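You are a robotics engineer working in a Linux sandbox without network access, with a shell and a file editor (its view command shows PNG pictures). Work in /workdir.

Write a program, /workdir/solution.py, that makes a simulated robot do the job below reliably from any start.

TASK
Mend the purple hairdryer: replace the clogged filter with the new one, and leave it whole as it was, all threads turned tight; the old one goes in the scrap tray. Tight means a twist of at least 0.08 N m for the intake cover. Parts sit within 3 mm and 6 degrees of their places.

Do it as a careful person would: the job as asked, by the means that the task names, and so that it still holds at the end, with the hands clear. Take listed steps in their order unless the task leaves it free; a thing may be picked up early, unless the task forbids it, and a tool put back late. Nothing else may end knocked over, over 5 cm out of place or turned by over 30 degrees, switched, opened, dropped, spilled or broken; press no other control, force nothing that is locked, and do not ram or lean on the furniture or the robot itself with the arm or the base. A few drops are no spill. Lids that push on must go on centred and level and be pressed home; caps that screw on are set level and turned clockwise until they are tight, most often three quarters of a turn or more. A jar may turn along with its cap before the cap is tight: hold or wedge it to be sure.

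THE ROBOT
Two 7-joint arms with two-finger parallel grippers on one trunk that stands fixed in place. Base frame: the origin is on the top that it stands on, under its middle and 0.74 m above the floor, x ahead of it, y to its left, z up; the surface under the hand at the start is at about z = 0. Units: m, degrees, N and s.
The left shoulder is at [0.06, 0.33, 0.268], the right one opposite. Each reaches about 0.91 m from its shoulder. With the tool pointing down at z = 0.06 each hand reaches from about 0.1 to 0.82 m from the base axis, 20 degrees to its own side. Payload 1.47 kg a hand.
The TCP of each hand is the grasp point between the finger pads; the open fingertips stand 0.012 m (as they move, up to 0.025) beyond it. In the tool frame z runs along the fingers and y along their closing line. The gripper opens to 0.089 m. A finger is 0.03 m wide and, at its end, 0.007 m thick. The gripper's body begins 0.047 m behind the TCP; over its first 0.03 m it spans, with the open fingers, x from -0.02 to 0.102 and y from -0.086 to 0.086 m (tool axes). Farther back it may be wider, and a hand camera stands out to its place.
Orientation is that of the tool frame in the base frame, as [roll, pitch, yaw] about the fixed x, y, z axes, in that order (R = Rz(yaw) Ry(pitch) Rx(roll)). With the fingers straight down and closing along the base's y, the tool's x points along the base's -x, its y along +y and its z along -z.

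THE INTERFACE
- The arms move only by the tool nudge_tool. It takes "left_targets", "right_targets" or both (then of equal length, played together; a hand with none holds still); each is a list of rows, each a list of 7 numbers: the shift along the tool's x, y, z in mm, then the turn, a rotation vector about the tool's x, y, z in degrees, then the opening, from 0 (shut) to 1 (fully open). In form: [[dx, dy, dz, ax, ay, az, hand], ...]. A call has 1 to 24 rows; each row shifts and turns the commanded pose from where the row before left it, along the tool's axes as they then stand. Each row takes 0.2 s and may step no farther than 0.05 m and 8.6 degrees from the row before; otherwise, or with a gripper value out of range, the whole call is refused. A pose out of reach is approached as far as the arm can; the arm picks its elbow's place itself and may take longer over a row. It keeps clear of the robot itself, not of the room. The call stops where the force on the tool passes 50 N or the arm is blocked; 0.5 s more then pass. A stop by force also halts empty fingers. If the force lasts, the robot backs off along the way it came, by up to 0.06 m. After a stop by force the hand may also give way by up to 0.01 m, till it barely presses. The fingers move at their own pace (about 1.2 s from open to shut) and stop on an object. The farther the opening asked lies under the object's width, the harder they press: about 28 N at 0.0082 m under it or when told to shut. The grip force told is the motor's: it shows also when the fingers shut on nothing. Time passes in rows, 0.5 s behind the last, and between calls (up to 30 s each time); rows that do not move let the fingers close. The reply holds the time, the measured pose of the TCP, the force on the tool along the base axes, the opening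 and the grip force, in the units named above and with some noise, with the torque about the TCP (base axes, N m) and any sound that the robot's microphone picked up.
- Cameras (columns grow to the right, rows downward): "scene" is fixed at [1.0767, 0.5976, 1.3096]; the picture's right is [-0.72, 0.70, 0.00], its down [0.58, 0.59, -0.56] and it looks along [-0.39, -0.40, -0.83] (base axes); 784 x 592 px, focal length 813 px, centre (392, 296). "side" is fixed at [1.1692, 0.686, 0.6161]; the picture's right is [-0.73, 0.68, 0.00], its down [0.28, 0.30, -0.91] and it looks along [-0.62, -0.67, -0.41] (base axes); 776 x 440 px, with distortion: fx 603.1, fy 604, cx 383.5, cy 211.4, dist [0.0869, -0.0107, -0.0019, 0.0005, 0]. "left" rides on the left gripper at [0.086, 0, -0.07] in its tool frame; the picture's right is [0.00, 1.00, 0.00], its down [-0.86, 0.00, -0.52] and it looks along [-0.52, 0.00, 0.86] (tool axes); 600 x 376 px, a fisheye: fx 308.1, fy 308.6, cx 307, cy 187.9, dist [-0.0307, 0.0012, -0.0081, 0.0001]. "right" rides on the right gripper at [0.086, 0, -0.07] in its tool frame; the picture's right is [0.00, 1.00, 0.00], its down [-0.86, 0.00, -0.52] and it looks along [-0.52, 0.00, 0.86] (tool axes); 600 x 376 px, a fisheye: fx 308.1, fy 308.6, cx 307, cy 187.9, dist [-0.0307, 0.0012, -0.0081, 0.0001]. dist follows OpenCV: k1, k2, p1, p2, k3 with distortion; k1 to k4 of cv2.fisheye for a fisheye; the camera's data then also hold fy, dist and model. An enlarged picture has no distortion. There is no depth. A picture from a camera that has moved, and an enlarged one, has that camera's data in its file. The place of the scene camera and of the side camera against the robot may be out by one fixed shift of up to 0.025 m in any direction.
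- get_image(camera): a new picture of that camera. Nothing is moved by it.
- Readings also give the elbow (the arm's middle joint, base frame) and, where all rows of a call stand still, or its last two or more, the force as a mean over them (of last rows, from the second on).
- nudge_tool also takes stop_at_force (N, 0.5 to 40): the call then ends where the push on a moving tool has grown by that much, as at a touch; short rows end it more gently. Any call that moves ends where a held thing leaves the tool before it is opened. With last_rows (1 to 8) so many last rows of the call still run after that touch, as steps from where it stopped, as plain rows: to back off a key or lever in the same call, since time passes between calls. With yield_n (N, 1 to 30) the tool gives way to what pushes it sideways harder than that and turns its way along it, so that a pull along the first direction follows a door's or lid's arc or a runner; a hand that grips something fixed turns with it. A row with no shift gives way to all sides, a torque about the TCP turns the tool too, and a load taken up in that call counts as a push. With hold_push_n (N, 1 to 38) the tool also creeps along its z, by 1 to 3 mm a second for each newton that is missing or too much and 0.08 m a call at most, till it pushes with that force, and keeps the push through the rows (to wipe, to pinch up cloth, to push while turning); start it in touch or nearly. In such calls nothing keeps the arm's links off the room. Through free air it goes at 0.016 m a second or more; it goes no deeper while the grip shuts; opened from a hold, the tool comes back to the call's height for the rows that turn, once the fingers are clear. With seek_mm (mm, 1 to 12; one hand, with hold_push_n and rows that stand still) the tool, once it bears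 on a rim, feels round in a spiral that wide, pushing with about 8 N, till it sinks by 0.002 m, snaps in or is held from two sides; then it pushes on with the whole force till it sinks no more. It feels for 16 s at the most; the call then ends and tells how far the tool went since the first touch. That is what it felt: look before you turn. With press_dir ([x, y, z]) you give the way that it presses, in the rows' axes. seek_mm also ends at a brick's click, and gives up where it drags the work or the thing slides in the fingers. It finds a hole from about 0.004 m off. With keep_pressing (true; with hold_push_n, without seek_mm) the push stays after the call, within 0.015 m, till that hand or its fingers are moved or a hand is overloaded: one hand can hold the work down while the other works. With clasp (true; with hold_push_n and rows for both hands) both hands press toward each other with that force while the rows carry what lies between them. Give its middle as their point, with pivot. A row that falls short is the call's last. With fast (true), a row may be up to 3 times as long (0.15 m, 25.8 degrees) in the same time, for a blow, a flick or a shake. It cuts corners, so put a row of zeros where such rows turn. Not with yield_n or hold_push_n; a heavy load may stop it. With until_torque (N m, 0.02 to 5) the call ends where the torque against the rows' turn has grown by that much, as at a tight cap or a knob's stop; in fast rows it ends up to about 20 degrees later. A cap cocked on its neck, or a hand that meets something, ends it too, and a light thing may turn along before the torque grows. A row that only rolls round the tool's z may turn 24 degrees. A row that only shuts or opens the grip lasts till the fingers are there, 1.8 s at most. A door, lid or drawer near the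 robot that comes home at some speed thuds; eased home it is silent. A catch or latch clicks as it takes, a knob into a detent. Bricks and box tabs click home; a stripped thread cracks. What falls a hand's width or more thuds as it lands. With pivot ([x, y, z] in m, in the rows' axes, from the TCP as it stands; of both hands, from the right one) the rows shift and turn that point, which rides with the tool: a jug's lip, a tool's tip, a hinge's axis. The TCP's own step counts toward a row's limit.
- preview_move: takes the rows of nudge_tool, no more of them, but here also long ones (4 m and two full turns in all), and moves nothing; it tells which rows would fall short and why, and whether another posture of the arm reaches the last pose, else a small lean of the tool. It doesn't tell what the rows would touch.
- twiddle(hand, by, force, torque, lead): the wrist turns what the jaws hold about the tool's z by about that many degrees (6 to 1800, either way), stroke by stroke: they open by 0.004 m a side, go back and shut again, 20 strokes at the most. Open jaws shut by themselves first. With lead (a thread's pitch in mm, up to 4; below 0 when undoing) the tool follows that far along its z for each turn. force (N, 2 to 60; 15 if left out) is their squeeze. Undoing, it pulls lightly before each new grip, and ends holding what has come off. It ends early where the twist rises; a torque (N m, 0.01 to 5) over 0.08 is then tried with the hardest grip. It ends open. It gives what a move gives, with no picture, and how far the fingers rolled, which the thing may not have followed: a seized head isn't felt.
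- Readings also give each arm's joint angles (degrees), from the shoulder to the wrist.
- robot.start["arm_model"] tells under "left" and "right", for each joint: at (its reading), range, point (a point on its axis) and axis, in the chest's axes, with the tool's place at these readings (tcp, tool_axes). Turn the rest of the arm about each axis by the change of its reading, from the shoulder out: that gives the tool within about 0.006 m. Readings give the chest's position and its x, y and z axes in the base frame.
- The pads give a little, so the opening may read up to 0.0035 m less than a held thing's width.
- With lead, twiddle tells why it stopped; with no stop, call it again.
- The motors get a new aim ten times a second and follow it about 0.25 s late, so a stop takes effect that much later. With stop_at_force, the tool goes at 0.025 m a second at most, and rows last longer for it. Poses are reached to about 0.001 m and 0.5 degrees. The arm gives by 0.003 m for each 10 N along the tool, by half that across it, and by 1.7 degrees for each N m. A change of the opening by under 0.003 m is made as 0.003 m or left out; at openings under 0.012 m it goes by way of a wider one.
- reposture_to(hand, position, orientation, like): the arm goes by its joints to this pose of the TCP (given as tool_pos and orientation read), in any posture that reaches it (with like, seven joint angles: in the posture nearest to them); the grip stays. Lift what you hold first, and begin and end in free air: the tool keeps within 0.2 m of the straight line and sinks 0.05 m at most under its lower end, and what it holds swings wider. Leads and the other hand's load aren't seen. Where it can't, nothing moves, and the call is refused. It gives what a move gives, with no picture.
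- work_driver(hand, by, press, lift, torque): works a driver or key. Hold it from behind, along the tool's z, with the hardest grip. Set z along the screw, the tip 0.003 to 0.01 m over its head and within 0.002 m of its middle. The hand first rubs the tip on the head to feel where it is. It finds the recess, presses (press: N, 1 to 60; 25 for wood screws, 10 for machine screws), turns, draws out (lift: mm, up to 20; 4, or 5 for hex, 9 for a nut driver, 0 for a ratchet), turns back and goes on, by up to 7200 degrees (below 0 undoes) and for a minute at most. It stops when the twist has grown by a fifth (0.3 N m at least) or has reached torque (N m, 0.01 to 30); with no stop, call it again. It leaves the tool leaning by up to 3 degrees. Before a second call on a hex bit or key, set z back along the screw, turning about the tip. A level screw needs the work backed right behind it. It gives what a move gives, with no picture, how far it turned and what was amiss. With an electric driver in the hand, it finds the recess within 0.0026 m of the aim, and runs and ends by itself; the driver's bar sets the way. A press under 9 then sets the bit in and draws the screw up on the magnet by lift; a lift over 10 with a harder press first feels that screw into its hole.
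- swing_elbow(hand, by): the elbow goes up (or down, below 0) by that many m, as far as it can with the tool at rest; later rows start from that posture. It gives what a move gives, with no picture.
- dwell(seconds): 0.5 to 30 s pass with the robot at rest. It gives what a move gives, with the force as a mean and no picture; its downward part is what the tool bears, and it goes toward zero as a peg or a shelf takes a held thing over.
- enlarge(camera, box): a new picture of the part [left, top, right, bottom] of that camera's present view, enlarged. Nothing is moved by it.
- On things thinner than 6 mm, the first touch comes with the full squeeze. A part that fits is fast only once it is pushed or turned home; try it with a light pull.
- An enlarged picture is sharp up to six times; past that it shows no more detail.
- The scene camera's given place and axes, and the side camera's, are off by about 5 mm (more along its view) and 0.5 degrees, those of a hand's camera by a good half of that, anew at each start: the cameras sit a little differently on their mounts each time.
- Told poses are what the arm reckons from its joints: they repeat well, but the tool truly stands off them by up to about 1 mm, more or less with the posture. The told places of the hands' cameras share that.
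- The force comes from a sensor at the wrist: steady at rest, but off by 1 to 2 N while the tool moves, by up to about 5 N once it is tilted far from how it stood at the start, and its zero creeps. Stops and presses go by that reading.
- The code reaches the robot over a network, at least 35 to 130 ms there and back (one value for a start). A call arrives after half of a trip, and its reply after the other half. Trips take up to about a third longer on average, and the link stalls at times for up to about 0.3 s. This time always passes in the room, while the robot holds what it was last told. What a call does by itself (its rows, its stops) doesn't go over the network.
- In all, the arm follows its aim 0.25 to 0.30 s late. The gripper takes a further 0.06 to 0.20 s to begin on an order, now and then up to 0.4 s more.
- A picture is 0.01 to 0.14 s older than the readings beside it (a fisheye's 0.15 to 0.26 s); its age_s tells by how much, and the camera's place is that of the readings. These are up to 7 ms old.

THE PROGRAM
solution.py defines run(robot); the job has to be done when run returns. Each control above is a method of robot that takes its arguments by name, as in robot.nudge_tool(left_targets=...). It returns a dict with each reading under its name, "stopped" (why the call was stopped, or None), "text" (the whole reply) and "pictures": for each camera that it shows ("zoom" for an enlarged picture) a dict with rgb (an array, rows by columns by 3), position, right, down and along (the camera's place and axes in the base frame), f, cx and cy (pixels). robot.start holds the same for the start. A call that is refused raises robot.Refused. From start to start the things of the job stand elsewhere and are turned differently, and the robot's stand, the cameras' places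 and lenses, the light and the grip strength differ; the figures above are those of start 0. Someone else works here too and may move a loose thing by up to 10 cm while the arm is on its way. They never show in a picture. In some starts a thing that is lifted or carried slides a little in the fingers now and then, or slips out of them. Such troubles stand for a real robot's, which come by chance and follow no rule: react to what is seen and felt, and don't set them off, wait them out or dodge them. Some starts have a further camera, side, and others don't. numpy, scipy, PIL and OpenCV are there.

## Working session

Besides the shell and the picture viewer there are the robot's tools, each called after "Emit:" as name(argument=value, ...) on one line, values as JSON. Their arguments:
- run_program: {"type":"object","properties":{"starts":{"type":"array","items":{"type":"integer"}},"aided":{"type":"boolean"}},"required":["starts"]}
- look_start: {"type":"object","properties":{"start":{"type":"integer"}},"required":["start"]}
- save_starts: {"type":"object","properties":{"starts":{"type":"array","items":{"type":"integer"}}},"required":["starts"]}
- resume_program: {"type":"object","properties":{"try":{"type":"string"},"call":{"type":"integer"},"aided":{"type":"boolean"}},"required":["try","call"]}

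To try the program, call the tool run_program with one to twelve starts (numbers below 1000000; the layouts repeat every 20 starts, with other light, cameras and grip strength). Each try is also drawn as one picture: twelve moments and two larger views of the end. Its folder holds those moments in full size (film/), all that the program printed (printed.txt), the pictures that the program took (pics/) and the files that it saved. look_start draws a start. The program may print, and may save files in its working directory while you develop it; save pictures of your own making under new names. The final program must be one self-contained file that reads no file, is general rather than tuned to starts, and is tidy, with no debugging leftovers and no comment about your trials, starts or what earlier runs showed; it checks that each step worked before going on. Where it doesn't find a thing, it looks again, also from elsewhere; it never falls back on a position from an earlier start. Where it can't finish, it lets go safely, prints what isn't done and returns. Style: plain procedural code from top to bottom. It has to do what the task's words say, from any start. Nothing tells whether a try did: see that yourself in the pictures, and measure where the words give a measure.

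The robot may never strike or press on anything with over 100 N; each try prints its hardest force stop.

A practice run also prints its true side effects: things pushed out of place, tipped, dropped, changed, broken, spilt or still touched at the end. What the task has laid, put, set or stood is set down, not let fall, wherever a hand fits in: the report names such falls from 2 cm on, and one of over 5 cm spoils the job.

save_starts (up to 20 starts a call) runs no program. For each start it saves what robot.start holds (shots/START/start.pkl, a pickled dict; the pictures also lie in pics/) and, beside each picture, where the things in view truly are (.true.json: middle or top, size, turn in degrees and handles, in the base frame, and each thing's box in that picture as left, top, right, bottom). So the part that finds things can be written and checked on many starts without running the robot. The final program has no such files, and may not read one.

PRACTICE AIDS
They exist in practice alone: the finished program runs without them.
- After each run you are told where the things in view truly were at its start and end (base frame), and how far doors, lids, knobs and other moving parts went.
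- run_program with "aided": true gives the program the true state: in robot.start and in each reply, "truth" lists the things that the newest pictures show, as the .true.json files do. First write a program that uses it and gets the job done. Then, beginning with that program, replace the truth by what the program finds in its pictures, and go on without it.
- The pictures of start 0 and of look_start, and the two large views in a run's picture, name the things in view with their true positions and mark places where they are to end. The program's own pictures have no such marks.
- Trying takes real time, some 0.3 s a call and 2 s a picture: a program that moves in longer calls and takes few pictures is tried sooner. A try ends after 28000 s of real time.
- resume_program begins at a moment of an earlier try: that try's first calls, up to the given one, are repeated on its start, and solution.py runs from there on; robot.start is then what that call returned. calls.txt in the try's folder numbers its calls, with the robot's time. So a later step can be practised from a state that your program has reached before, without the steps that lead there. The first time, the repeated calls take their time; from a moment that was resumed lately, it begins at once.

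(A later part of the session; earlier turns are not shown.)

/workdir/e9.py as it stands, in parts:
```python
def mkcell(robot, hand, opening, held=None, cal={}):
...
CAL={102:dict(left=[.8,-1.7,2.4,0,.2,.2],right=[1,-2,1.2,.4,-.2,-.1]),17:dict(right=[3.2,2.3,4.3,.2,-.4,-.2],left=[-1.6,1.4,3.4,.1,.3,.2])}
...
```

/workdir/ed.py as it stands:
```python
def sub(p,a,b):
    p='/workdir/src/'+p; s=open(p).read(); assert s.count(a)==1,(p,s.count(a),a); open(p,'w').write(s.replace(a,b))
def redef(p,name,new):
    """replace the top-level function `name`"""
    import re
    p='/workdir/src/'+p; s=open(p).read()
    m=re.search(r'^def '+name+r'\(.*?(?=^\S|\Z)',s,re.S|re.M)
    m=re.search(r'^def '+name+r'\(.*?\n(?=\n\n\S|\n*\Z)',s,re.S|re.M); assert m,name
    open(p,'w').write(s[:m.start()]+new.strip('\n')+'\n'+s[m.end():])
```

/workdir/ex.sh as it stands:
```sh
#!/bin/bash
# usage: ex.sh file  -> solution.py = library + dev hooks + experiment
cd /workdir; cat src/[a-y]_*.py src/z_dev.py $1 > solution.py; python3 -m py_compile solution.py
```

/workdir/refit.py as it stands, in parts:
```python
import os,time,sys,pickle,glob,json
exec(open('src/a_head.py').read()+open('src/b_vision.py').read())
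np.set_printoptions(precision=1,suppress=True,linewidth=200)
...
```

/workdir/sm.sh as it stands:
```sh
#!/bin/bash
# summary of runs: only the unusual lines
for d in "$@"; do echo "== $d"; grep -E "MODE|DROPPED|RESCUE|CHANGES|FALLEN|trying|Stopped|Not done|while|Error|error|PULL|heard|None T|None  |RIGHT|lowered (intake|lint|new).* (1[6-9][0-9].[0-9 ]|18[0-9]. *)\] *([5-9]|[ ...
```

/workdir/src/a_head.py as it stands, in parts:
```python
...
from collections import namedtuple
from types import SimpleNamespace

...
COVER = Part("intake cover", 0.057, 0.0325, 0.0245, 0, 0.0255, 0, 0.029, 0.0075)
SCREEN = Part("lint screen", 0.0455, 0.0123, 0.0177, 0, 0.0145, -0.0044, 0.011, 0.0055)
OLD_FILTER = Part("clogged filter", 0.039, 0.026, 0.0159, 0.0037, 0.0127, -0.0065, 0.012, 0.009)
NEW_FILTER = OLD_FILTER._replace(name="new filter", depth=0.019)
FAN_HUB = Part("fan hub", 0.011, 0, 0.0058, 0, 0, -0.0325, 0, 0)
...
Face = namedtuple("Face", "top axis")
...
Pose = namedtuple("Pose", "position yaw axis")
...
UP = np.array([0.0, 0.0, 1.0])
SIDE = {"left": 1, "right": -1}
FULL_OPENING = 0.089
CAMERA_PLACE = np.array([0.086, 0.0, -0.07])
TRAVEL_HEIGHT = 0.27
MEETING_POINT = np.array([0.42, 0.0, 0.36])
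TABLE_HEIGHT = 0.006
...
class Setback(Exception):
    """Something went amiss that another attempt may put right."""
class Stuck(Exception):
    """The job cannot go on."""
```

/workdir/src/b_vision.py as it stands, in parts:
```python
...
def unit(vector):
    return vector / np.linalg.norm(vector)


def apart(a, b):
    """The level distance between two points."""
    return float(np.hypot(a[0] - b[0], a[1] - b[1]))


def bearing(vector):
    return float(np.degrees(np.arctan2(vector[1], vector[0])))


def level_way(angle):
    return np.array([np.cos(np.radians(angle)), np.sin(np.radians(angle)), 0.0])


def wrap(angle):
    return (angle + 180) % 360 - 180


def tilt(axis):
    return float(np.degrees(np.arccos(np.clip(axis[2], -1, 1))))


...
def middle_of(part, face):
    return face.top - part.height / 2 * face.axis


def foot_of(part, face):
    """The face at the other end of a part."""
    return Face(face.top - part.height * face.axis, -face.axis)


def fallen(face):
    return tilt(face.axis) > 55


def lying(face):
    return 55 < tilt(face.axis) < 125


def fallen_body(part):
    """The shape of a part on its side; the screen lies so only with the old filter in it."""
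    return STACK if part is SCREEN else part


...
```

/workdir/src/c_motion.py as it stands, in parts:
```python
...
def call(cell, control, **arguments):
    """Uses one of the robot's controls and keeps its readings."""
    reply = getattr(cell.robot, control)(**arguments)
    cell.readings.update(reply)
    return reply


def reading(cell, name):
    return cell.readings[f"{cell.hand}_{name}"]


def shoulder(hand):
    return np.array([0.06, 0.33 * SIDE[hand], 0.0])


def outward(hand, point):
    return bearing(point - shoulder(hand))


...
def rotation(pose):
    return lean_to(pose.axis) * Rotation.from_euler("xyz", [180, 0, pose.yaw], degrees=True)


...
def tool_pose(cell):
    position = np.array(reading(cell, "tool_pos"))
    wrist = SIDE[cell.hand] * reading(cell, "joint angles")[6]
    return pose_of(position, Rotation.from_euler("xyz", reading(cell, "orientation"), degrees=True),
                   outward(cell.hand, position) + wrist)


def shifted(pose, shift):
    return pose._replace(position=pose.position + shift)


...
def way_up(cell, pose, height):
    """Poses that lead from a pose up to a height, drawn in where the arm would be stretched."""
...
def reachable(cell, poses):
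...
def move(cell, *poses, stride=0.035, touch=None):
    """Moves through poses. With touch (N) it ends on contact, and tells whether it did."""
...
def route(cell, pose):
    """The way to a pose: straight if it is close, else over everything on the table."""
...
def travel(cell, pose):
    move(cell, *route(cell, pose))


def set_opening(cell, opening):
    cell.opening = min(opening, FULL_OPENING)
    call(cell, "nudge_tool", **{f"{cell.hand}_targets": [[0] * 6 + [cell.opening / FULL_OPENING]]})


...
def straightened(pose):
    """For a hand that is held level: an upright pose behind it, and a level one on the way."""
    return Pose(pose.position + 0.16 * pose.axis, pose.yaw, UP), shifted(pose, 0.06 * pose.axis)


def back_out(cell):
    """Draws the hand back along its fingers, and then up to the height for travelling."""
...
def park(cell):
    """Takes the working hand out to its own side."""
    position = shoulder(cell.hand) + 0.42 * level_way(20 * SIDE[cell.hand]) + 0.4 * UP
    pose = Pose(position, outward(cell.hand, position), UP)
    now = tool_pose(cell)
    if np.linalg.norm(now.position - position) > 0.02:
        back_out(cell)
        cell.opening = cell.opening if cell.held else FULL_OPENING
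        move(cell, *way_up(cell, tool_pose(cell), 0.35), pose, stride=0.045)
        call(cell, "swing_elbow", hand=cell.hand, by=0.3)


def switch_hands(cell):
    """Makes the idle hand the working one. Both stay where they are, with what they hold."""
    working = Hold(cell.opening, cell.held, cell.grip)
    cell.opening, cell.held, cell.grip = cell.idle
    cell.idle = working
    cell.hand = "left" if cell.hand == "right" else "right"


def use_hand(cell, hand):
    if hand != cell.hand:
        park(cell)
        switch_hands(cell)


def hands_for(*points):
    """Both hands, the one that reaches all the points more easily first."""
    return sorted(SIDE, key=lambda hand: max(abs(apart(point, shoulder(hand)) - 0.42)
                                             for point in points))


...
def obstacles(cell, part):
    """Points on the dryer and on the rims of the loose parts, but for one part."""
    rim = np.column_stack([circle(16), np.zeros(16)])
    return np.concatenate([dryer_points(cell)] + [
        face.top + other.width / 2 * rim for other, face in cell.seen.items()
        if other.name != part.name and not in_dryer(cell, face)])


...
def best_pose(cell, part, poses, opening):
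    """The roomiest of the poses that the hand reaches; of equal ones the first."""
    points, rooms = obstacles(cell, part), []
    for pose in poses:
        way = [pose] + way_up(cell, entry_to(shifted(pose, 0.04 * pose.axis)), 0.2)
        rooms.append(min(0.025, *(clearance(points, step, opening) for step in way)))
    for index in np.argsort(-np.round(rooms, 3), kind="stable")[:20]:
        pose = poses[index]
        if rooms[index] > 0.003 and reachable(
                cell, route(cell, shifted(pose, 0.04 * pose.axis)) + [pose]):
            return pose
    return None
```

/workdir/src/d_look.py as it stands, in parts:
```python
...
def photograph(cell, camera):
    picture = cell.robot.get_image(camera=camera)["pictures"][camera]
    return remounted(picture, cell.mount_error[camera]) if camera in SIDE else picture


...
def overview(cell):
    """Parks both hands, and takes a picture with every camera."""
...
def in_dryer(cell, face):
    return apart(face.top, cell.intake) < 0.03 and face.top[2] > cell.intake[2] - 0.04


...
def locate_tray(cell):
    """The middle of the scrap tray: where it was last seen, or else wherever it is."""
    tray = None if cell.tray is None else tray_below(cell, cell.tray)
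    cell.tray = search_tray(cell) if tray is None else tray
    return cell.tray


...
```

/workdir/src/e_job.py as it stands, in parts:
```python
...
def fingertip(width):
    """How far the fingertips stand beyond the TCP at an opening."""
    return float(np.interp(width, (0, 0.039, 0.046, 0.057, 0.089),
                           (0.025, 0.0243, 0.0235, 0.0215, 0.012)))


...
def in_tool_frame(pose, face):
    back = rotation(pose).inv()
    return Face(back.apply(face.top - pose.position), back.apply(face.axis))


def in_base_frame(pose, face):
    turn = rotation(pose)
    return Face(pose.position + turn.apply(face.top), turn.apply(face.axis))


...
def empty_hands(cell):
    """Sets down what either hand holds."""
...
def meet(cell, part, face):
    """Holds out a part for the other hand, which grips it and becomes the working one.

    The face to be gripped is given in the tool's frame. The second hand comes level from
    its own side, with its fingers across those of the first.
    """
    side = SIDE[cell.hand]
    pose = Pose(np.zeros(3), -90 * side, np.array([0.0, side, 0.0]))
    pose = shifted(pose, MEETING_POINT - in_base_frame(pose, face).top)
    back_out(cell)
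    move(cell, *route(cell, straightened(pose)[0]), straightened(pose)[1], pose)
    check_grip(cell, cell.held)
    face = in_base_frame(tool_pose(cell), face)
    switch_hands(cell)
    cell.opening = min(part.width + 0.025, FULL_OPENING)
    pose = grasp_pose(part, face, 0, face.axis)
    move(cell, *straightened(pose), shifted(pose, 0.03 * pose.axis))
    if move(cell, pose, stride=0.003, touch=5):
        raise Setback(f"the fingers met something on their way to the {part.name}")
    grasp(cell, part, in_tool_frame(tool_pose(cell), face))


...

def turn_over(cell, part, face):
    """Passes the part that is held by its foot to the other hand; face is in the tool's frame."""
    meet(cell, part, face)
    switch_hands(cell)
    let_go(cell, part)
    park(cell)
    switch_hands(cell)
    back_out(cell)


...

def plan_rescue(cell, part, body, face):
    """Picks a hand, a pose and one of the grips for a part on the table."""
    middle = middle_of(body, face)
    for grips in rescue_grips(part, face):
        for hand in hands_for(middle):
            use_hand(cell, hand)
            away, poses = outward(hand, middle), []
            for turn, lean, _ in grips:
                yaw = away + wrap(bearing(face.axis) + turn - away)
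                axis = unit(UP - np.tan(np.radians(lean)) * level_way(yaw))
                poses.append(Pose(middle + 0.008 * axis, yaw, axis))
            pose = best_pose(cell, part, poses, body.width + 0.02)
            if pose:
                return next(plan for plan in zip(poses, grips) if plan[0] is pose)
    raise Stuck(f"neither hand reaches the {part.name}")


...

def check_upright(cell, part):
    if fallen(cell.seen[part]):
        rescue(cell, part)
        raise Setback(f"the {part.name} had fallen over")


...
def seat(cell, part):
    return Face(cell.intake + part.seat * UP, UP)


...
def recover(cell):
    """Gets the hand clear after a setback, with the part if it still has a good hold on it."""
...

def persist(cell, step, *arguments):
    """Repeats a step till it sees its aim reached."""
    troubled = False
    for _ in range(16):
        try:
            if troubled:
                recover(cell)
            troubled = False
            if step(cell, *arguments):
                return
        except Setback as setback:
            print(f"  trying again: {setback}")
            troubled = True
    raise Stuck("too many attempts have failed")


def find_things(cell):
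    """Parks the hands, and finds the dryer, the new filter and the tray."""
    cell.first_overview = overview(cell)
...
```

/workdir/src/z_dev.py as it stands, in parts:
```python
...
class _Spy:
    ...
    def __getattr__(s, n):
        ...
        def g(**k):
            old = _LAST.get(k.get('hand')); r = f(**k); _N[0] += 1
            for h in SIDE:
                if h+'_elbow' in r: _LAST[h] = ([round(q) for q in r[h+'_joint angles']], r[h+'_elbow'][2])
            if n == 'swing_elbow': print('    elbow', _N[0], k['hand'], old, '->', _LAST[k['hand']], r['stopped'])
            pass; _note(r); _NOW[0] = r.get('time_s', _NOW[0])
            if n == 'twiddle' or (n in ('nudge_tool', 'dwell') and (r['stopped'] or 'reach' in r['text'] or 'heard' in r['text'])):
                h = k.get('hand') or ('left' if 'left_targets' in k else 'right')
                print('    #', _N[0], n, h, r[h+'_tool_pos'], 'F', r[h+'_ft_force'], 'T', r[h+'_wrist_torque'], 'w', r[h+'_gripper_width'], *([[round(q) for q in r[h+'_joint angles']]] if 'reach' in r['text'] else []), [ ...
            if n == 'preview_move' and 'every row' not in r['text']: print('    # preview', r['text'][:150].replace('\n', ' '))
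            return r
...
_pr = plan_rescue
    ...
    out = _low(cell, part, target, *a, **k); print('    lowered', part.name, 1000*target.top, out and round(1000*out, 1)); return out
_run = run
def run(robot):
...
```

Emit:
resume_program(try="runs/039_start110", call=310, aided=true)

```text
start 110: the program crashed; ended at 422 s after 8 calls; force stops 0; side effects: none; picture: runs/040_start110/film.png
truly, at the start (base frame, m): new filter middle [0.694, 0.079, 0.021], turned 180.0 degrees; intake cover middle [0.553, 0.064, 0.173], turned 180.0 degrees; scrap top [0.172, 0.136, 0.004], turned -176.0 degrees; purple hairdryer middle [0.492, 0.064, 0.093], turned 180.0 degrees; scrap tray middle [0.172, 0.136, 0.012], turned -176.0 degrees; dryer holder middle [0.509, 0.064, 0.07], turned 180.0 degrees
truly, at the end (base frame, m): 
    elbow 6 left ([176, -57, -88, 50, -65, 112, -37], 0.429) -> ([175, -53, -96, 51, -58, 108, -38], 0.439) None
time_s: 419.4
left_tool_pos: [0.602, 0.0416, 0.3394]
left_orientation: [-179.8, -0.1, -88.0]
left_ft_force: [-0.1, 0.3, -0.1]
left_wrist_torque: [-0.03, 0.0, -0.01]
left_gripper_width: 0.0888
left_grasp_force: 0.1
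left_joint angles: [175.4, -53.4, -95.5, 51.0, -57.5, 108.2, -38.0]
left_elbow: [0.301
    elbow 7 left ([175, -53, -96, 51, -58, 108, -38], 0.439) -> ([175, -54, -96, 51, -58, 108, -38], 0.438) None
    # 8 nudge_tool left [0.6027, 0.0427, 0.3426] F [-0.1, -0.1, 0.0] T [0.03, -0.01, -0.01] w 0.0888 [176, -53, -96, 50, -58, 109, -38] []
Traceback (most recent call last):
  File "solution.py", line 1757, in run
    park(cell); switch_hands(cell); call(cell,'swing_elbow',hand='right',by=0.3)
    ~~~~^^^^^^
  File "solution.py", line 770, in park
    move(cell, *way_up(cell, tool_pose(cell), 0.35), pose, stride=0.045)
    ~~~~^^^^^^^^^^^^^^^^^^^^^^^^^^^^^^^^^^^^^^^^^^^^^^^^^^^^^^^^^^^^^^^^
  File "solution.py", line 703, in move
    raise Setback(f"the {cell.hand} hand fell short of its aim")
<run_path>.Setback: the left hand fell short of its aim
```

```bash
cd /workdir && cat > p1.py <<'E'
from ed import *
redef('c_motion.py','park','''
def wound_up(cell):
    """Whether the arm has drifted into a posture in which its shoulder runs out of range."""
    return abs(reading(cell, "joint angles")[2]) > 70


def park(cell):
    """Takes the working hand out to its own side."""
    position = shoulder(cell.hand) + 0.42 * level_way(20 * SIDE[cell.hand]) + 0.4 * UP
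    pose = Pose(position, outward(cell.hand, position), UP)
    if np.linalg.norm(tool_pose(cell).position - position) > 0.02:
        back_out(cell)
        cell.opening = cell.opening if cell.held else FULL_OPENING
        rise = way_up(cell, tool_pose(cell), 0.35)
        if not wound_up(cell):
            move(cell, *rise, pose, stride=0.045)
        elif reachable(cell, rise):
            move(cell, *rise)
    if wound_up(cell):
        call(cell, "reposture_to", hand=cell.hand, position=position.tolist(),
             orientation=[180, 0, pose.yaw],
             like=[*cell.robot.start[f"{cell.hand}_joint angles"][:6], 0])
''')
sub('e_job.py','''    call(cell, "swing_elbow", hand=cell.hand, by=0.3)
''','''    if wound_up(cell):
        park(cell)
''')
sub('z_dev.py',"if n == 'swing_elbow': print('    elbow'","if n == 'reposture_to': print('    REPOSTURE'")
sub('z_dev.py','_run = run','''_park = park
def park(cell):
    a = [round(q) for q in reading(cell, 'joint angles')]; _park(cell); print('    parked', cell.hand, a, [round(q) for q in reading(cell, 'joint angles')])
_run = run''')
E
python3 p1.py && sed -i 's/"MODE|/"REPOSTURE|MODE|/' sm.sh && cat > e1.py <<'E'
def run(robot):
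    robot=_Spy(robot)
    cell=mkcell(robot,'left',FULL_OPENING)
    robot.start['left_joint angles']=[66.2, -39.4, -25.9, 119.3, -16.2, 96.8, -136.4]
    recover(cell); print(tool_pose(cell))
E
cat e0.py e1.py > e9.py && ./ex.sh e9.py
```

```text
(no output)
```

Emit:
resume_program(try="runs/039_start110", call=310, aided=true)

```text
start 110: the program ran to its end; ended at 423 s after 8 calls; force stops 0; side effects: none; picture: runs/041_start110/film.png
truly, at the start (base frame, m): new filter middle [0.694, 0.079, 0.021], turned 180.0 degrees; intake cover middle [0.553, 0.064, 0.173], turned 180.0 degrees; scrap top [0.172, 0.136, 0.004], turned -176.0 degrees; purple hairdryer middle [0.492, 0.064, 0.093], turned 180.0 degrees; scrap tray middle [0.172, 0.136, 0.012], turned -176.0 degrees; dryer holder middle [0.509, 0.064, 0.07], turned 180.0 degrees
truly, at the end (base frame, m): 
    # preview left hand would fall short: row 2 (row 2: joint 1 at its end (1 is at the shoulder); short by 0.004 m and 0.0 degrees; another posture of the arm reac
    REPOSTURE 8 left ([176, -57, -88, 50, -65, 112, -37], 0.429) -> ([49, -20, -55, 99, -17, 93, 15], 0.5531) None
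    parked left [176, -57, -88, 50, -65, 112, -37] [49, -20, -55, 99, -17, 93, 15]
Pose(position=array([0.5, 0.5, 0.4]), yaw=20.0, axis=array([-0., -0.,  1.]))
```

```bash
cd /workdir && cat > p1.py <<'E'
from ed import *
sub('c_motion.py','''             orientation=[180, 0, pose.yaw],
             like=[*cell.robot.start[f"{cell.hand}_joint angles"][:6], 0])''','''             orientation=[180, 0, pose.yaw], like=EASY_POSTURE)''')
sub('a_head.py','''TRAVEL_HEIGHT =''','''EASY_POSTURE = [0, -20, 0, 100, 0, 90, 0]
TRAVEL_HEIGHT =''')
E
python3 p1.py && cat > e3.py <<'E'
def rest_of_job(robot, start, hand, intake, handle, seen, first):
    robot=_Spy(robot)
    cell=mkcell(robot,hand,FULL_OPENING,cal=CAL[start]); cell.intake=np.array(intake); cell.handle=level_way(handle)
    set_opening(cell,FULL_OPENING); back_out(cell)
    for d in (-135,-45,45,135):
        move(cell,Pose(cell.intake+0.11*UP,outward(hand,cell.intake)+d,UP)); cell.survey.append(photograph(cell,hand))
    for p,xy in seen.items(): cell.seen[p]=Face(np.array([*xy,p.height+.008]),UP) if xy else seat(cell,p)
    cell.first_overview=overview(cell); locate_tray(cell)
    steps=[(take_off,SCREEN),(scrap,OLD_FILTER),(put_on,NEW_FILTER,FAN_HUB),(put_on,SCREEN,NEW_FILTER),(screw_on,)]
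    for s in steps[first:]:
        persist(cell,*s); print('Done',s[0].__name__)
    print('\n'*2500)
E
cat > e1.py <<'E'
def run(robot):
    rest_of_job(robot,102,'right',(0.365,-0.135,0.188),135,{COVER:(0.365,-0.286),SCREEN:(0.40,-0.24),OLD_FILTER:None,NEW_FILTER:(0.476,-0.223)},0)
E
cat e0.py e3.py e1.py > e9.py && ./ex.sh e9.py; grep -E "lowered" runs/029_start17/printed.txt | head -3
```

```text
    lowered intake cover [572.9 -67.9  36.5] 3.4
    lowered lint screen [440.9 -67.9  16.3] 19.4
    lowered lint screen [ 460.9 -115.9   16.3] 6.3
```

Emit:
resume_program(try="runs/029_start102", call=130, aided=true)

```text
start 102: the program crashed; ended at 769 s after 275 calls; force stops 0; side effects: none; picture: runs/042_start102/film.png
truly, at the start (base frame, m): new filter middle [0.476, -0.223, 0.021], turned 135.0 degrees; intake cover middle [0.366, -0.133, 0.173], turned 135.0 degrees; scrap top [0.076, 0.161, 0.004], turned 139.0 degrees; purple hairdryer middle [0.322, -0.09, 0.093], turned 135.0 degrees; dryer holder middle [0.335, -0.102, 0.07], turned 135.0 degrees; dryer service board middle [0.321, -0.223, 0.004], turned 135.0 degrees
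truly, at the end (base frame, m): new filter middle [0.476, -0.223, 0.021], turned 135.0 degrees; lint screen middle [0.215, -0.207, 0.031], turned 15.0 degrees; intake cover middle [0.365, -0.286, 0.024], turned -3.0 degrees; clogged filter middle [0.212, -0.199, 0.03], turned 15.0 degrees; scrap top [0.076, 0.161, 0.004], turned 139.0 degrees; dryer service board middle [0.321, -0.223, 0.004], turned 135.0 degrees; purple hairdryer middle [0.323, -0.09, 0.093], turned 134.0 degrees; dryer holder middle [0.335, -0.102, 0.07], turned 135.0 degrees; dryer leaflet middle [0.307, -0.587, 0.133], turned 135.0 degrees
t forearm leant on something, up to 20 N', 'hardest press of base, trunk or arm so far: 48 N', 'stops so far: 12', 'stopped in row 20 (right hand): the arm was blocked (forearm on something outside); the commanded pose is now the measured one']
  trying again: the right hand was stopped: stopped in row 20 (right hand): the arm was blocked (forearm on something outside); the commanded pose is now the measured one
    parked right [65, -92, -44, 150, -26, 101, 124] [101, -70, -47, 92, -62, 129, 51]
    270 757s lint screen None T [215, -207, 31] tilt 90 0.3s
    fallen? 270 lint screen FALLEN [ 212.7 -199.6   28.7] tilt 90 az -74 q 0.49 ([0.215, -0.207, 0.031], 90)
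    # preview left hand would fall short: row 4, 5, 6, 7 (row 4: the arm is stretched; short by 0.017 m and 8.0 degrees; another posture of the arm reaches the last
    # preview left hand would fall short: row 5, 6, 7, 8, 9, 10 (row 5: the arm is stretched; short by 0.012 m and 31.0 degrees; another posture of the arm reaches 
    parked left [100, 20, -32, 88, 11, 76, -7] [71, -36, -62, 96, -32, 101, 28]
    RESCUE 274 right (0, -25, 33) yaw -110
    # 275 nudge_tool right [0.2299, -0.2452, 0.1303] F [0.1, -0.6, -0.6] T [0.12, 0.04, -0.03] w 0.066 ['the right forearm leant on something, up to 37 N', 'hardest press of base, trunk or arm so far: 48 N', 'stops so far: 13', 'stopped in row 20 (right hand): the arm was blocked (forearm on something outside); the commanded pose is now the measured one']
  trying again: the right hand was stopped: stopped in row 20 (right hand): the arm was blocked (forearm on something outside); the commanded pose is now the measured one
Traceback (most recent call last):
  File "solution.py", line 1780, in run
    rest_of_job(robot,102,'right',(0.365,-0.135,0.188),135,{COVER:(0.365,-0.286),SCREEN:(0.40,-0.24),OLD_FILTER:None,NEW_FILTER:(0.476,-0.223)},0)
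    ~~~~~~~~~~~^^^^^^^^^^^^^^^^^^^^^^^^^^^^^^^^^^^^^^^^^^^^^^^^^^^^^^^^^^^^^^^^^^^^^^^^^^^^^^^^^^^^^^^^^^^^^^^^^^^^^^^^^^^^^^^^^^^^^^^^^^^^^^^^^^^
  File "solution.py", line 1777, in rest_of_job
    persist(cell,*s); print('Done',s[0].__name__)
    ~~~~~~~^^^^^^^^^
  File "solution.py", line 1608, in persist
    raise Stuck("too many attempts have failed")
<run_path>.Stuck: too many attempts have failed
```

```bash
cd /workdir && grep -v preview runs/042_start102/printed.txt | head -42 | cut -c1-210
```

```text
    parked right [89, -35, -44, 127, -24, 80, -113] [34, -15, -46, 99, -11, 92, 9]
    parked left [14, -11, -30, 99, -5, 91, 4] [14, -11, -30, 99, -5, 91, 4]
    parked right [34, -15, -46, 99, -11, 92, 9] [34, -15, -46, 99, -11, 92, 9]
    parked left [36, 20, 0, 65, 0, 95, 0] [12, -11, -28, 99, -6, 91, 5]
    47 271s lint screen None T [403, -251, 32] tilt 79 0.3s
    fallen? 47 lint screen FALLEN [ 396.1 -248.7   28.8] tilt 79 az -28 q 0.69 ([0.403, -0.251, 0.032], 79)
    parked right [58, -31, -36, 133, -18, 74, -58] [30, -14, -43, 99, -9, 92, 8]
    parked left [12, -11, -28, 99, -6, 91, 5] [12, -11, -28, 99, -6, 91, 5]
    RESCUE 49 right (90, 0, 0) yaw 50
    # 51 nudge_tool right [0.3969, -0.2493, 0.0308] F [-0.3, 0.3, 0.6] T [-0.01, -0.03, -0.01] w 0.0488 ['TOUCH']
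  trying again: the lint screen had fallen over
    settled 1 [-0.1  0.1  0. ]
    # 62 nudge_tool right [0.154, -0.0463, 0.0351] F [-0.3, -0.3, 0.0] T [0.06, -0.04, 0.0] w 0.028 ['TOUCH']
    lowered lint screen [153.  -47.   49.5] 2.0
    67 320s lint screen None T [160, -40, 31] tilt 90 0.3s
    fallen? 67 lint screen FALLEN [154.6 -48.3  28.8] tilt 90 az 57 q 0.61 ([0.16, -0.04, 0.031], 90)
    parked right [86, -37, -11, 142, -7, 74, -68] [31, -14, -43, 99, -10, 91, 9]
    parked left [12, -11, -28, 99, -6, 91, 5] [12, -11, -28, 99, -6, 91, 5]
    parked right [31, -14, -43, 99, -10, 91, 9] [31, -14, -43, 99, -10, 91, 9]
    RESCUE 70 left (90, 0, 0) yaw -138
    # 73 nudge_tool left [0.1543, -0.0487, 0.0313] F [0.8, 0.6, 1.2] T [-0.05, 0.13, 0.01] w 0.0476 ['TOUCH']
  trying again: the lint screen had fallen over
    settled 5 [ 0.3 -0.   0.5]
    # 88 nudge_tool left [0.2132, -0.1997, 0.0352] F [0.5, 0.3, 0.7] T [-0.08, 0.08, 0.02] w 0.028 ['TOUCH']
    lowered lint screen [ 213.  -199.    49.5] 1.6
    93 379s lint screen None T [205, -202, 31] tilt 90 0.3s
    fallen? 93 lint screen None ([0.205, -0.202, 0.031], 90)
    96 384s lint screen None T [205, -202, 31] tilt 90 0.3s
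    fallen? 96 lint screen FALLEN [ 213.  -199.5   28.7] tilt 89 az -163 q 0.44 ([0.205, -0.202, 0.031], 90)
    parked left [67, 15, 7, 92, -2, 74, 76] [46, -18, -54, 98, -15, 93, 13]
    parked right [31, -14, -43, 99, -10, 91, 9] [31, -14, -43, 99, -10, 91, 9]
    RESCUE 102 left (0, 0, 0) yaw -88
    # 106 nudge_tool left [0.2131, -0.1996, 0.0275] F [0.5, 0.2, 0.6] T [-0.02, 0.08, 0.01] w 0.066 ['TOUCH']
  trying again: the lint screen had fallen over
    settled 4 [ 0.1 -0.  -0.3]
    # 120 nudge_tool left [0.2128, -0.1996, 0.0346] F [0.6, 0.1, 0.1] T [-0.03, 0.1, 0.01] w 0.0448 ['TOUCH']
    lowered lint screen [ 213.  -199.    49.5] 2.2
    125 433s lint screen None T [215, -207, 31] tilt 90 0.3s
    fallen? 125 lint screen FALLEN [ 212.7 -199.6   28.8] tilt 90 az -74 q 0.48 ([0.215, -0.207, 0.031], 90)
    parked left [101, 16, -32, 92, 9, 74, -6] [71, -37, -61, 97, -33, 101, 29]
    RESCUE 129 right (0, -25, 33) yaw -111
    # 131 nudge_tool right [0.2177, -0.2179, 0.0665] F [0.0, -0.9, -0.7] T [0.15, 0.02, -0.02] w 0.066 ['the right forearm leant on something, up to 38 N', 'hardest press of base, trunk or arm so far: 34 N', 's
```

View /workdir/runs/042_start102/film.png

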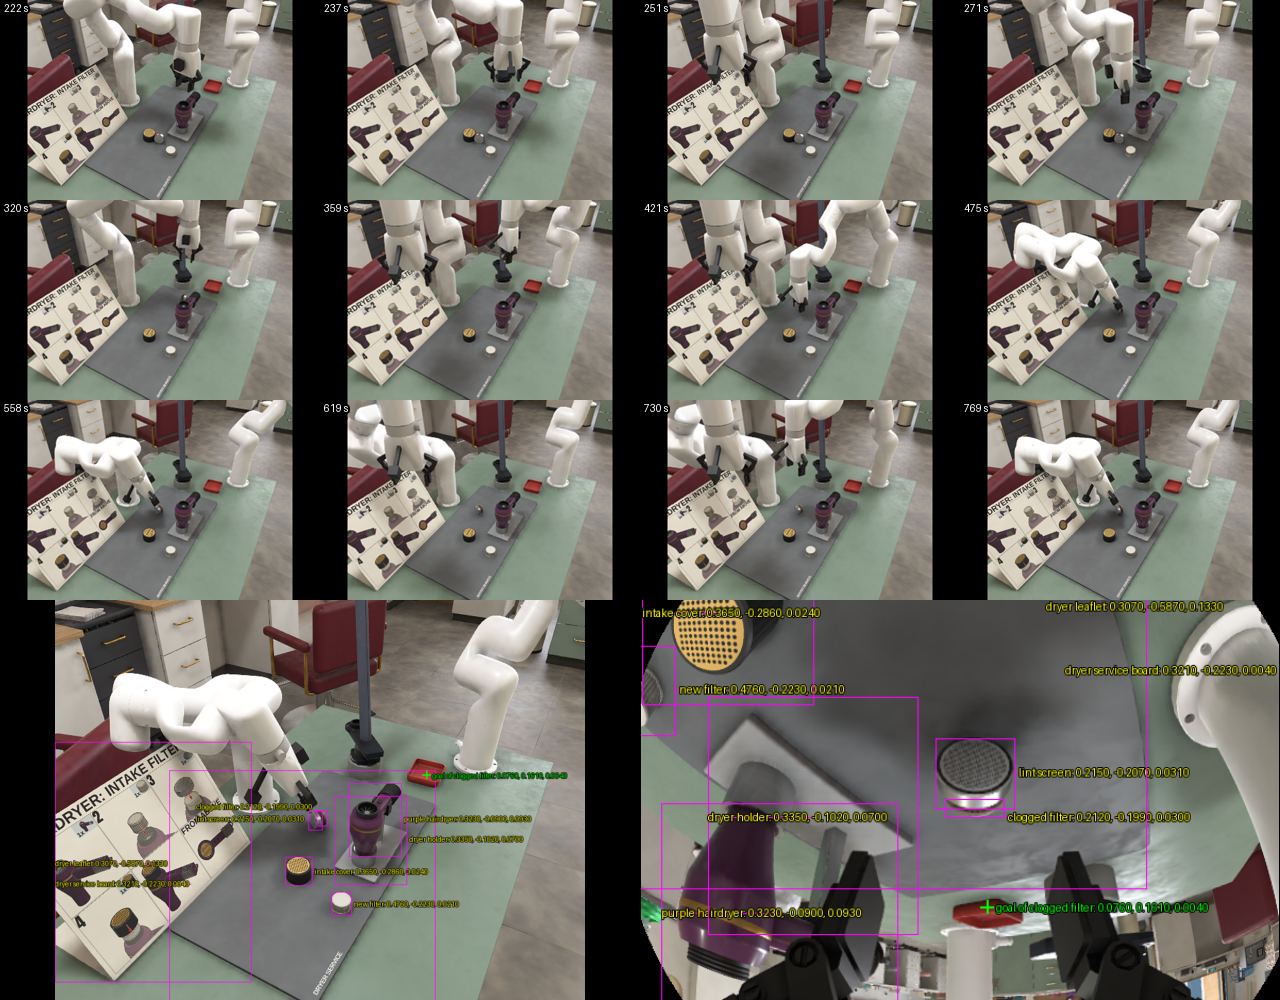

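```bash
cd /workdir && cat > p1.py <<'E'
from ed import *
import re
p='/workdir/src/e_job.py'; s=open(p).read()
a=s.index('def turn_over('); b=s.index('def check_upright(')
s=s[:a]+'''def hand_over(cell, part, offered, face):
    """Passes what is held to the other hand, which grips it as a part by the offered face.

    Both faces are given in the tool's frame; the second is returned in that of the new hand.
    """
    meet(cell, part, offered)
    taker = tool_pose(cell)
    switch_hands(cell)
    giver = tool_pose(cell)
    set_opening(cell, cell.opening + 0.025)
    cell.held = None
    move(cell, shifted(giver, 0.05 * giver.axis))
    park(cell)
    switch_hands(cell)
    back_out(cell)
    return in_tool_frame(taker, in_base_frame(giver, face))


def stand_in(part, **changes):
    """What a hand is taken to hold that has a part by anything but its top."""
    return part._replace(ring=0, **changes)


def set_right(cell, part, face):
    """Passes a fallen part, held by its wall, from hand to hand till it is held by its top."""
    body, foot = fallen_body(part), OLD_FILTER if part is SCREEN else part
    by_foot = stand_in(part, width=foot.width, height=body.height, depth=foot.depth)
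    while cell.held is not part:
        offered = max(face, foot_of(body, face), key=lambda end: end.axis @ [-0.35, 0, 1])
        face = hand_over(cell, part if offered is face or part.collar else by_foot, offered, face)


def plan_rescue(cell, part, middle, face):
    """Picks a hand and a pose for taking a part on the table by its middle, however it lies.

    The hand leans only if it has to, and a lying part is taken by its wall rather than its ends.
    """
    choices = ([180], [0], [90, 270]) if lying(face) else (range(0, 360, 30),)
    for leans, turns, hand in product(([0], [-25, 33]), choices, hands_for(middle)):
        use_hand(cell, hand)
        away, poses = outward(hand, middle), []
        for lean, turn in product(leans, turns):
            yaw = away + wrap(bearing(face.axis) + turn - away)
            axis = unit(UP - np.tan(np.radians(lean)) * level_way(yaw))
            poses.append(Pose(middle + 0.008 * axis, yaw, axis))
        pose = best_pose(cell, part, poses, part.width + 0.02)
        if pose:
            return pose
    raise Stuck(f"neither hand reaches the {part.name}")


def rescue(cell, part):
    """Takes up a part that has fallen over or is hard to get at, feeling for the table under it."""
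    face = cell.seen[part]
    if in_dryer(cell, face):
        raise Stuck(f"neither hand reaches the {part.name}")
    body = fallen_body(part) if fallen(face) else part
    middle = middle_of(body, face)
    pose = plan_rescue(cell, part, middle, face)
    by_ends = abs(in_tool_frame(pose, face).axis[1]) > 0.7
    width = body.height if by_ends else body.width
    cell.opening = width + 0.02
    travel(cell, shifted(pose, 0.04 * pose.axis))
    move(cell, shifted(pose, -0.02 * pose.axis), stride=0.002, touch=4)
    now = tool_pose(cell)
    corners = [[side, 0, fingertip(cell.opening)] for side in (-0.015, 0.015)]
    floor = now.position[2] + rotation(now).apply(corners)[:, 2].min()
    if floor > 0.022:
        raise Setback(f"the fingers met something on their way to the {part.name}")
    move(cell, shifted(now, (fingertip(width) - fingertip(cell.opening) + 0.003) * pose.axis))
    middle[2] += floor - TABLE_HEIGHT if fallen(face) else 0
    middle, axis = np.array(in_tool_frame(tool_pose(cell), Face(middle, face.axis))) * [1, 0, 1]
    grasp(cell, stand_in(part, width=width, height=body.width),
          Face(middle - body.width / 2 * UP, -UP))
    back_out(cell)
    if fallen(face) and not by_ends:
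        set_right(cell, part, Face(middle + body.height / 2 * unit(axis), unit(axis)))


'''+s[b:]
open(p,'w').write(s)
sub('a_head.py','from types import','from itertools import product\nfrom types import')
sub('e_job.py','''    side = SIDE[cell.hand]
    pose = Pose(np.zeros(3), -90 * side, np.array([0.0, side, 0.0]))
    pose = shifted(pose, MEETING_POINT - in_base_frame(pose, face).top)
    back_out(cell)
    move(cell, *route(cell, straightened(pose)[0]), straightened(pose)[1], pose)
''','''    side, way = SIDE[cell.hand], 1 if face.axis[0] > -0.6 else -1
    lean = min(np.arctan2(face.axis[2], way * face.axis[0]), np.pi / 2)
    pose = Pose(np.zeros(3), -90 * side * way, np.array([0, side * np.sin(lean), np.cos(lean)]))
    pose = shifted(pose, MEETING_POINT - in_base_frame(pose, face).top)
    back_out(cell)
    first, *rest = [*straightened(pose), pose] if tilt(pose.axis) > 60 else [pose]
    move(cell, *route(cell, first), *rest)
''')
sub('c_motion.py','''    """The roomiest of the poses that the hand reaches; of equal ones the first."""
    points, rooms = obstacles(cell, part), []
''','''    """The roomiest of the poses that the hand reaches; of equal ones the first.

    Leaning poses with the wrist near the shoulder are left out: they swing the elbow out low.
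    """
    poses = [pose for pose in poses if tilt(pose.axis) < 20
             or apart(pose.position + 0.25 * pose.axis, shoulder(cell.hand)) > 0.3]
    points, rooms = obstacles(cell, part), []
''')
redef('e_job.py','persist','''
def persist(cell, step, *arguments):
    """Repeats a step till it sees its aim reached; after many setbacks, with empty hands."""
    setbacks = recovered = 0
    for _ in range(16):
        try:
            if recovered < setbacks:
                recover(cell)
                recovered = setbacks
                if setbacks % 4 == 0:
                    empty_hands(cell)
            if step(cell, *arguments):
                return
        except Setback as setback:
            print(f"  trying again: {setback}")
            setbacks += 1
    raise Stuck("too many attempts have failed")
''')
sub('z_dev.py','''def plan_rescue(cell, part, body, face):
    out = _pr(cell, part, body, face); print('    RESCUE', _N[0], cell.hand, out[1], 'yaw', round(out[0].yaw - outward(cell.hand, face.top))); return out
''','''def plan_rescue(cell, part, body, face):
    out = _pr(cell, part, body, face); print('    RESCUE', _N[0], cell.hand, 'axis', in_tool_frame(out, face).axis, 'lean', round(tilt(out.axis)), 'yaw', round(out.yaw - outward(cell.hand, face.top))); return out
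_ho = hand_over
def hand_over(cell, part, offered, face):
    print('    HANDOVER', _N[0], cell.hand, 1000*offered.top, offered.axis); return _ho(cell, part, offered, face)
_gr = grasp
def grasp(cell, part, grip):
    try: _gr(cell, part, grip)
    finally:
        print('    grasped', _N[0], cell.hand, reading(cell, 'gripper_width'), reading(cell, 'ft_force'))
        if cell.idle.held: cell.robot.enlarge(camera='scene', box=[250, 60, 550, 320])
''')
E
python3 p1.py && sed -i 's/"REPOSTURE|/"HANDOVER|REPOSTURE|/' sm.sh && ./ex.sh e9.py
```

```text
(no output)
```

Emit:
resume_program(try="runs/029_start102", call=130, aided=true)

```text
start 102: the program ran to its end; ended at 871 s after 436 calls; force stops 0; side effects: none; picture: runs/043_start102/film.png
truly, at the start (base frame, m): new filter middle [0.476, -0.223, 0.021], turned 135.0 degrees; intake cover middle [0.366, -0.133, 0.173], turned 135.0 degrees; scrap top [0.076, 0.161, 0.004], turned 139.0 degrees; purple hairdryer middle [0.322, -0.09, 0.093], turned 135.0 degrees; dryer holder middle [0.335, -0.102, 0.07], turned 135.0 degrees; dryer service board middle [0.321, -0.223, 0.004], turned 135.0 degrees
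truly, at the end (base frame, m):
```

```bash
cd /workdir && grep -v -E "preview|parked|settled|^$" runs/043_start102/printed.txt | head -60 | cut -c1-190;  grep -v -E "preview|parked|settled|^$" runs/043_start102/printed.txt | tail -12 | cut -c1-190
```

```text
    47 271s lint screen None T [403, -251, 32] tilt 79 0.3s
    fallen? 47 lint screen FALLEN [ 396.2 -248.9   28.8] tilt 79 az -28 q 0.70 ([0.403, -0.251, 0.032], 79)
    RESCUE 49 right axis [-0.   1.  -0.2] lean 0 yaw 50
    # 52 nudge_tool right [0.3965, -0.2486, 0.0311] F [-0.9, 0.0, 1.5] T [-0.02, -0.05, -0.01] w 0.0484 ['TOUCH']
    grasped 54 right 0.0276 [-0.4, 0.0, 0.0]
  trying again: the lint screen had fallen over
    # 63 nudge_tool right [0.1576, -0.0425, 0.0348] F [-0.3, -0.4, 0.6] T [0.04, -0.03, 0.0] w 0.0276 ['TOUCH']
    lowered lint screen [157.  -43.   49.5] 4.0
    68 319s lint screen None T [162, -35, 31] tilt 90 0.3s
    fallen? 68 lint screen FALLEN [159.1 -44.3  28.7] tilt 90 az 72 q 0.53 ([0.162, -0.035, 0.031], 90)
    RESCUE 71 left axis [ 0.  1. -0.] lean 0 yaw -125
    # 74 nudge_tool left [0.1589, -0.0449, 0.0312] F [0.6, 0.4, 0.6] T [-0.05, 0.11, 0.01] w 0.0476 ['TOUCH']
    grasped 76 left 0.028 [0.7, 0.4, -0.3]
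  trying again: the lint screen had fallen over
    # 83 nudge_tool left [0.213, -0.1985, 0.0355] F [0.8, -0.4, 0.6] T [0.0, 0.1, 0.01] w 0.028 ['TOUCH']
    lowered lint screen [ 213.  -199.    49.5] 4.0
    88 368s lint screen None T [211, -191, 31] tilt 90 0.4s
    fallen? 88 lint screen FALLEN [ 214.3 -198.6   28.8] tilt 90 az 106 q 0.60 ([0.211, -0.191, 0.031], 90)
    RESCUE 89 left axis [-1.  0.  0.] lean 0 yaw 0
    # 92 nudge_tool left [0.2151, -0.1989, 0.0277] F [0.8, 0.4, 0.9] T [0.01, 0.15, -0.01] w 0.0652 ['TOUCH']
    grasped 94 left 0.0448 [0.5, -0.1, 0.3]
    HANDOVER 95 left [-14.2   0.    4. ] [-1. -0.  0.]
    grasped 100 right 0.0452 [-0.2, -0.9, -2.5]
  trying again: the lint screen had fallen over
    109 419s lint screen [154.5 -46.2 260.6] tilt 1.0 n 90 q 0.99 T [155, -45, 255] tilt 1 err [-0.5 -1.2 -1.4] 0.1s
    113 426s lint screen [155.7 -43.4  42.2] tilt 0.8 n 90 q 0.99 T [157, -42, 37] tilt 0 err [-1.3 -1.4 -0.8] 0.1s
    # 118 nudge_tool right [0.157, -0.0411, 0.045] F [-0.5, -0.6, -0.1] T [0.09, -0.06, -0.01] w 0.0452 ['TOUCH']
    lowered lint screen [157.  -43.   16.3] 19.7
    PULL APART 118
    # 122 nudge_tool right [0.4217, -0.0462, 0.3593] F [-0.1, -1.0, -2.9] T [0.41, 0.02, -0.03] w 0.0448 ['the right upper arm leant on something, up to 32 N', 'hardest press of base, trunk 
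  trying again: the right hand was stopped: stopped in row 3 (right hand): the arm was blocked (upper arm on something outside); the commanded pose is now the measured one
    127 449s lint screen [157.1 -46.1 265.6] tilt 2.3 n 90 q 0.99 T [158, -45, 260] tilt 2 err [-0.9 -1.1 -1.4] 0.2s
    130 453s lint screen [156.9 -42.6  42.3] tilt 0.3 n 90 q 0.98 T [158, -41, 37] tilt 0 err [-1.1 -1.6 -0.7] 0.1s
    # 136 nudge_tool right [0.1565, -0.0406, 0.0396] F [-0.5, -0.6, -0.1] T [0.11, -0.07, -0.02] w 0.0448 ['hardest press of base, trunk or arm so far: 36 N', 'stops so far: 1', 'TOUCH']
    lowered lint screen [157.  -43.   16.3] 19.8
    141 465s lint screen [157.7 -42.1  35.9] tilt 1.0 n 90 q 0.99 T [159, -41, 30] tilt 1 err [-1.3 -1.1 -1.1] 0.2s
    144 468s lint screen [157.7 -42.4  35.5] tilt 0.6 n 90 q 0.99 T [159, -41, 30] tilt 1 err [-1.3 -1.4 -1.5] 0.1s
    148 473s lint screen [157.8 -42.4  35.6] tilt 0.5 n 90 q 0.99 T [159, -41, 30] tilt 1 err [-1.2 -1.4 -1.4] 0.1s
    grasped 152 right 0.0452 [-0.7, -0.9, -0.1]
    157 482s lint screen [156.5 -45.2 256. ] tilt 0.6 n 90 q 0.99 T [157, -44, 251] tilt 1 err [-0.5 -1.2 -1. ] 0.1s
    160 485s lint screen [158.1 -42.4  42.6] tilt 0.3 n 90 q 0.99 T [159, -41, 37] tilt 0 err [-0.9 -1.4 -0.4] 0.1s
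    # 169 nudge_tool right [0.1577, -0.0418, 0.0486] F [-0.6, -0.7, 0.0] T [0.12, -0.07, -0.01] w 0.0452 ['hardest press of base, trunk or arm so far: 36 N', 'stops so far: 1', 'TOUCH']
    lowered lint screen [157.  -43.   16.3] 19.3
    PULL APART 169
    grasped 176 left 0.0388 [0.8, 1.8, -0.3]
    PULLED 181
    185 531s lint screen [156.1 -42.8 257.8] tilt 1.3 n 69 q 0.62 T [158, -42, 252] tilt 1 err [-1.9 -0.8 -0.2] 0.5s
    188 535s lint screen [158.2 -43.5  41.5] tilt 0.5 n 90 q 0.99 T [159, -42, 36] tilt 0 err [-0.8 -1.5 -0.5] 0.1s
    # 190 nudge_tool right [0.1572, -0.0421, 0.0327] F [-0.6, -0.6, -0.2] T [0.09, -0.08, -0.02] w 0.0452 ['hardest press of base, trunk or arm so far: 36 N', 'stops so far: 1', 'TOUCH']
    lowered lint screen [157.  -43.   16.3] 3.1
    198 558s clogged filter [ 212.5 -201.   253.6] tilt 0.3 n 281 q 0.82 T [212, -201, 242] tilt 180 err [ 0.5 -0.  -1.4] 0.2s
    201 560s clogged filter [ 214.  -198.9   55.9] tilt 0.4 n 271 q 0.78 T [214, -199, 44] tilt 180 err [ 0.   0.1 -1.1] 0.2s
    # 204 nudge_tool left [0.2126, -0.1973, 0.0487] F [1.1, 0.0, 0.1] T [-0.02, 0.14, 0.01] w 0.0388 ['hardest press of base, trunk or arm so far: 36 N', 'stops so far: 1', 'TOUCH']
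    lowered clogged filter [ 213. -199.   30.] 3.0
    209 574s lint screen [158.3 -42.1  19.8] tilt 0.4 n 90 q 0.99 T [158, -41, 14] tilt 0 err [ 0.3 -1.1 -0.2] 0.2s
Done take_off
    212 576s clogged filter [ 213.3 -199.5   33.7] tilt 0.4 n 271 q 0.83 T [213, -199, 21] tilt 180 err [ 0.3 -0.5 -0.3] 0.3s
    220 593s clogged filter [ 213.1 -199.5   34.1] tilt 0.3 n 275 q 0.87 T [213, -199, 21] tilt 180 err [ 0.1 -0.5  0.1] 0.2s
    224 598s clogged filter [ 212.9 -199.2   33.1] tilt 0.3 n 270 q 0.84 T [213, -199, 21] tilt 180 err [-0.1 -0.2 -0.9] 0.2s
    grasped 226 left 0.0388 [1.2, -0.4, -0.3]
    399 792s intake cover [ 365.5 -134.3  220.4] tilt 0.8 n 90 q 1.00  0.1s
    # 409 nudge_tool right [0.3662, -0.1341, 0.1885] F [-0.6, -0.2, 0.2] T [0.02, -0.04, -0.04] w 0.0568 ['hardest press of base, trunk or arm so far: 36 N', 'stops so far: 1', 'TOUCH']
    lowered intake cover [ 365.2 -134.6  188. ] 4.4
    414 810s intake cover [ 364.8 -135.1  192.7] tilt 0.5 n 90 q 1.00  0.2s
    417 811s intake cover [ 364.6 -134.8  192.6] tilt 0.4 n 90 q 1.00  0.1s
    420 813s intake cover [ 364.5 -135.1  192.8] tilt 0.5 n 90 q 1.00  0.1s
    424 818s intake cover [ 364.7 -135.   192.5] tilt 0.5 n 90 q 1.00  0.1s
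    # 428 twiddle right [0.3662, -0.1351, 0.1846] F [-0.1, -0.2, -0.4] T [0.03, 0.0, -0.02] w 0.0708 ['hardest press of base, trunk or arm so far: 36 N', 'stops so far: 1', 'fingers rolled: 
    433 864s intake cover [ 365.5 -135.1  188.1] tilt 0.6 n 90 q 1.00  0.2s
    # 435 nudge_tool right [0.365, -0.1348, 0.2129] F [-0.2, -0.2, 0.2] T [0.02, -0.04, -0.02] w 0.0 ['hardest press of base, trunk or arm so far: 36 N', 'stops so far: 1', 'TOUCH']
    felt 2 187.9 -0.1
Done screw_on
```

```bash
cd /workdir && sed -n 240,256p runs/043_start102/calls.txt | tr '\n' ';'; grep -E "parked" runs/043_start102/printed.txt | sed -n 12,24p; cat > e1.py <<'E'
def el(cell,tag): print('OFF',tag,cell.hand,[round(q) for q in reading(cell,'joint angles')],1000*np.array(reading(cell,'elbow')))
def run(robot):
    robot=_Spy(robot)
    cell=mkcell(robot,'right',SCREEN.width-0.01,held=SCREEN,cal=CAL[102]); cell.grip=Face(np.array([0,0,0.009]),-UP)
    back_out(cell); el(cell,'start')
    for z in (0.36,0.44):
      for swing in (1,0):
        side=-1
        pose = Pose(np.array([0.42,-0.037,z]), -90 * side, np.array([0, side, 0.]))
        move(cell,*route(cell,straightened(pose)[0])); el(cell,f'{z} upright')
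        if swing: call(cell,'swing_elbow',hand='right',by=0.3); el(cell,'swung')
        move(cell,straightened(pose)[1]); el(cell,'level')
        if swing: call(cell,'swing_elbow',hand='right',by=0.3); el(cell,'swung')
        move(cell,pose); el(cell,'there')
        back_out(cell); el(cell,'back')
    print('\n'*2500)
E
cat e0.py e1.py > e8.py && ./ex.sh e8.py
```

```text
240 419.1 s preview_move;241 424.5 s nudge_tool;242 425.9 s nudge_tool;243 425.9 s enlarge;244 426.9 s nudge_tool;245 427.7 s nudge_tool;246 428.5 s nudge_tool;247 429.3 s nudge_tool;248 431.3 s nudge_tool;249 432.1 s nudge_tool;250 435.3 s nudge_tool;251 440.8 s nudge_tool;252 441.7 s nudge_tool;253 445.6 s nudge_tool;254 445.7 s preview_move;255 448.9 s nudge_tool;256 448.9 s get_image;    parked left [13, -11, -28, 99, -6, 91, 5] [13, -11, -28, 99, -6, 91, 5]
    parked right [29, -13, -41, 99, -9, 91, 8] [29, -13, -41, 99, -9, 91, 8]
    parked left [62, 3, -22, 82, 1, 95, 130] [60, -26, -60, 98, -22, 96, 20]
    parked left [105, -76, -72, 147, 30, 16, -9] [57, -25, -59, 98, -21, 95, 19]
    parked right [83, -35, -9, 141, -6, 74, -85] [22, -12, -36, 99, -7, 91, 6]
    parked left [86, -47, 0, 148, 0, 78, 91] [87, -54, -56, 94, -48, 114, 41]
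    parked right [22, -12, -36, 99, -7, 91, 6] [22, -12, -36, 99, -7, 91, 6]
    parked left [82, -56, 2, 150, 1, 93, 88] [88, -57, -56, 95, -50, 116, 43]
```

Emit:
resume_program(try="runs/043_start102", call=248, aided=true)

```text
start 102: the program ran to its end; ended at 482 s after 26 calls; force stops 0; side effects: dr screen is still touched; picture: runs/044_start102/film.png
truly, at the start (base frame, m): new filter middle [0.476, -0.223, 0.021], turned 135.0 degrees; intake cover middle [0.366, -0.133, 0.173], turned 135.0 degrees; scrap top [0.076, 0.161, 0.004], turned 139.0 degrees; purple hairdryer middle [0.322, -0.09, 0.093], turned 135.0 degrees; dryer holder middle [0.335, -0.102, 0.07], turned 135.0 degrees; dryer service board middle [0.321, -0.223, 0.004], turned 135.0 degrees
truly, at the end (base frame, m): new filter middle [0.476, -0.223, 0.021], turned 135.0 degrees; lint screen middle [0.42, -0.199, 0.427], turned 169.0 degrees; intake cover middle [0.364, -0.286, 0.024], turned -3.0 degrees; clogged filter middle [0.42, -0.199, 0.418], turned 166.0 degrees; scrap top [0.076, 0.161, 0.004], turned 139.0 degrees; purple hairdryer middle [0.323, -0.09, 0.093], turned 134.0 degrees; dryer holder middle [0.335, -0.103, 0.07], turned 135.0 degrees; dryer service board middle [0.321, -0.223, 0.004], turned 135.0 degrees
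```

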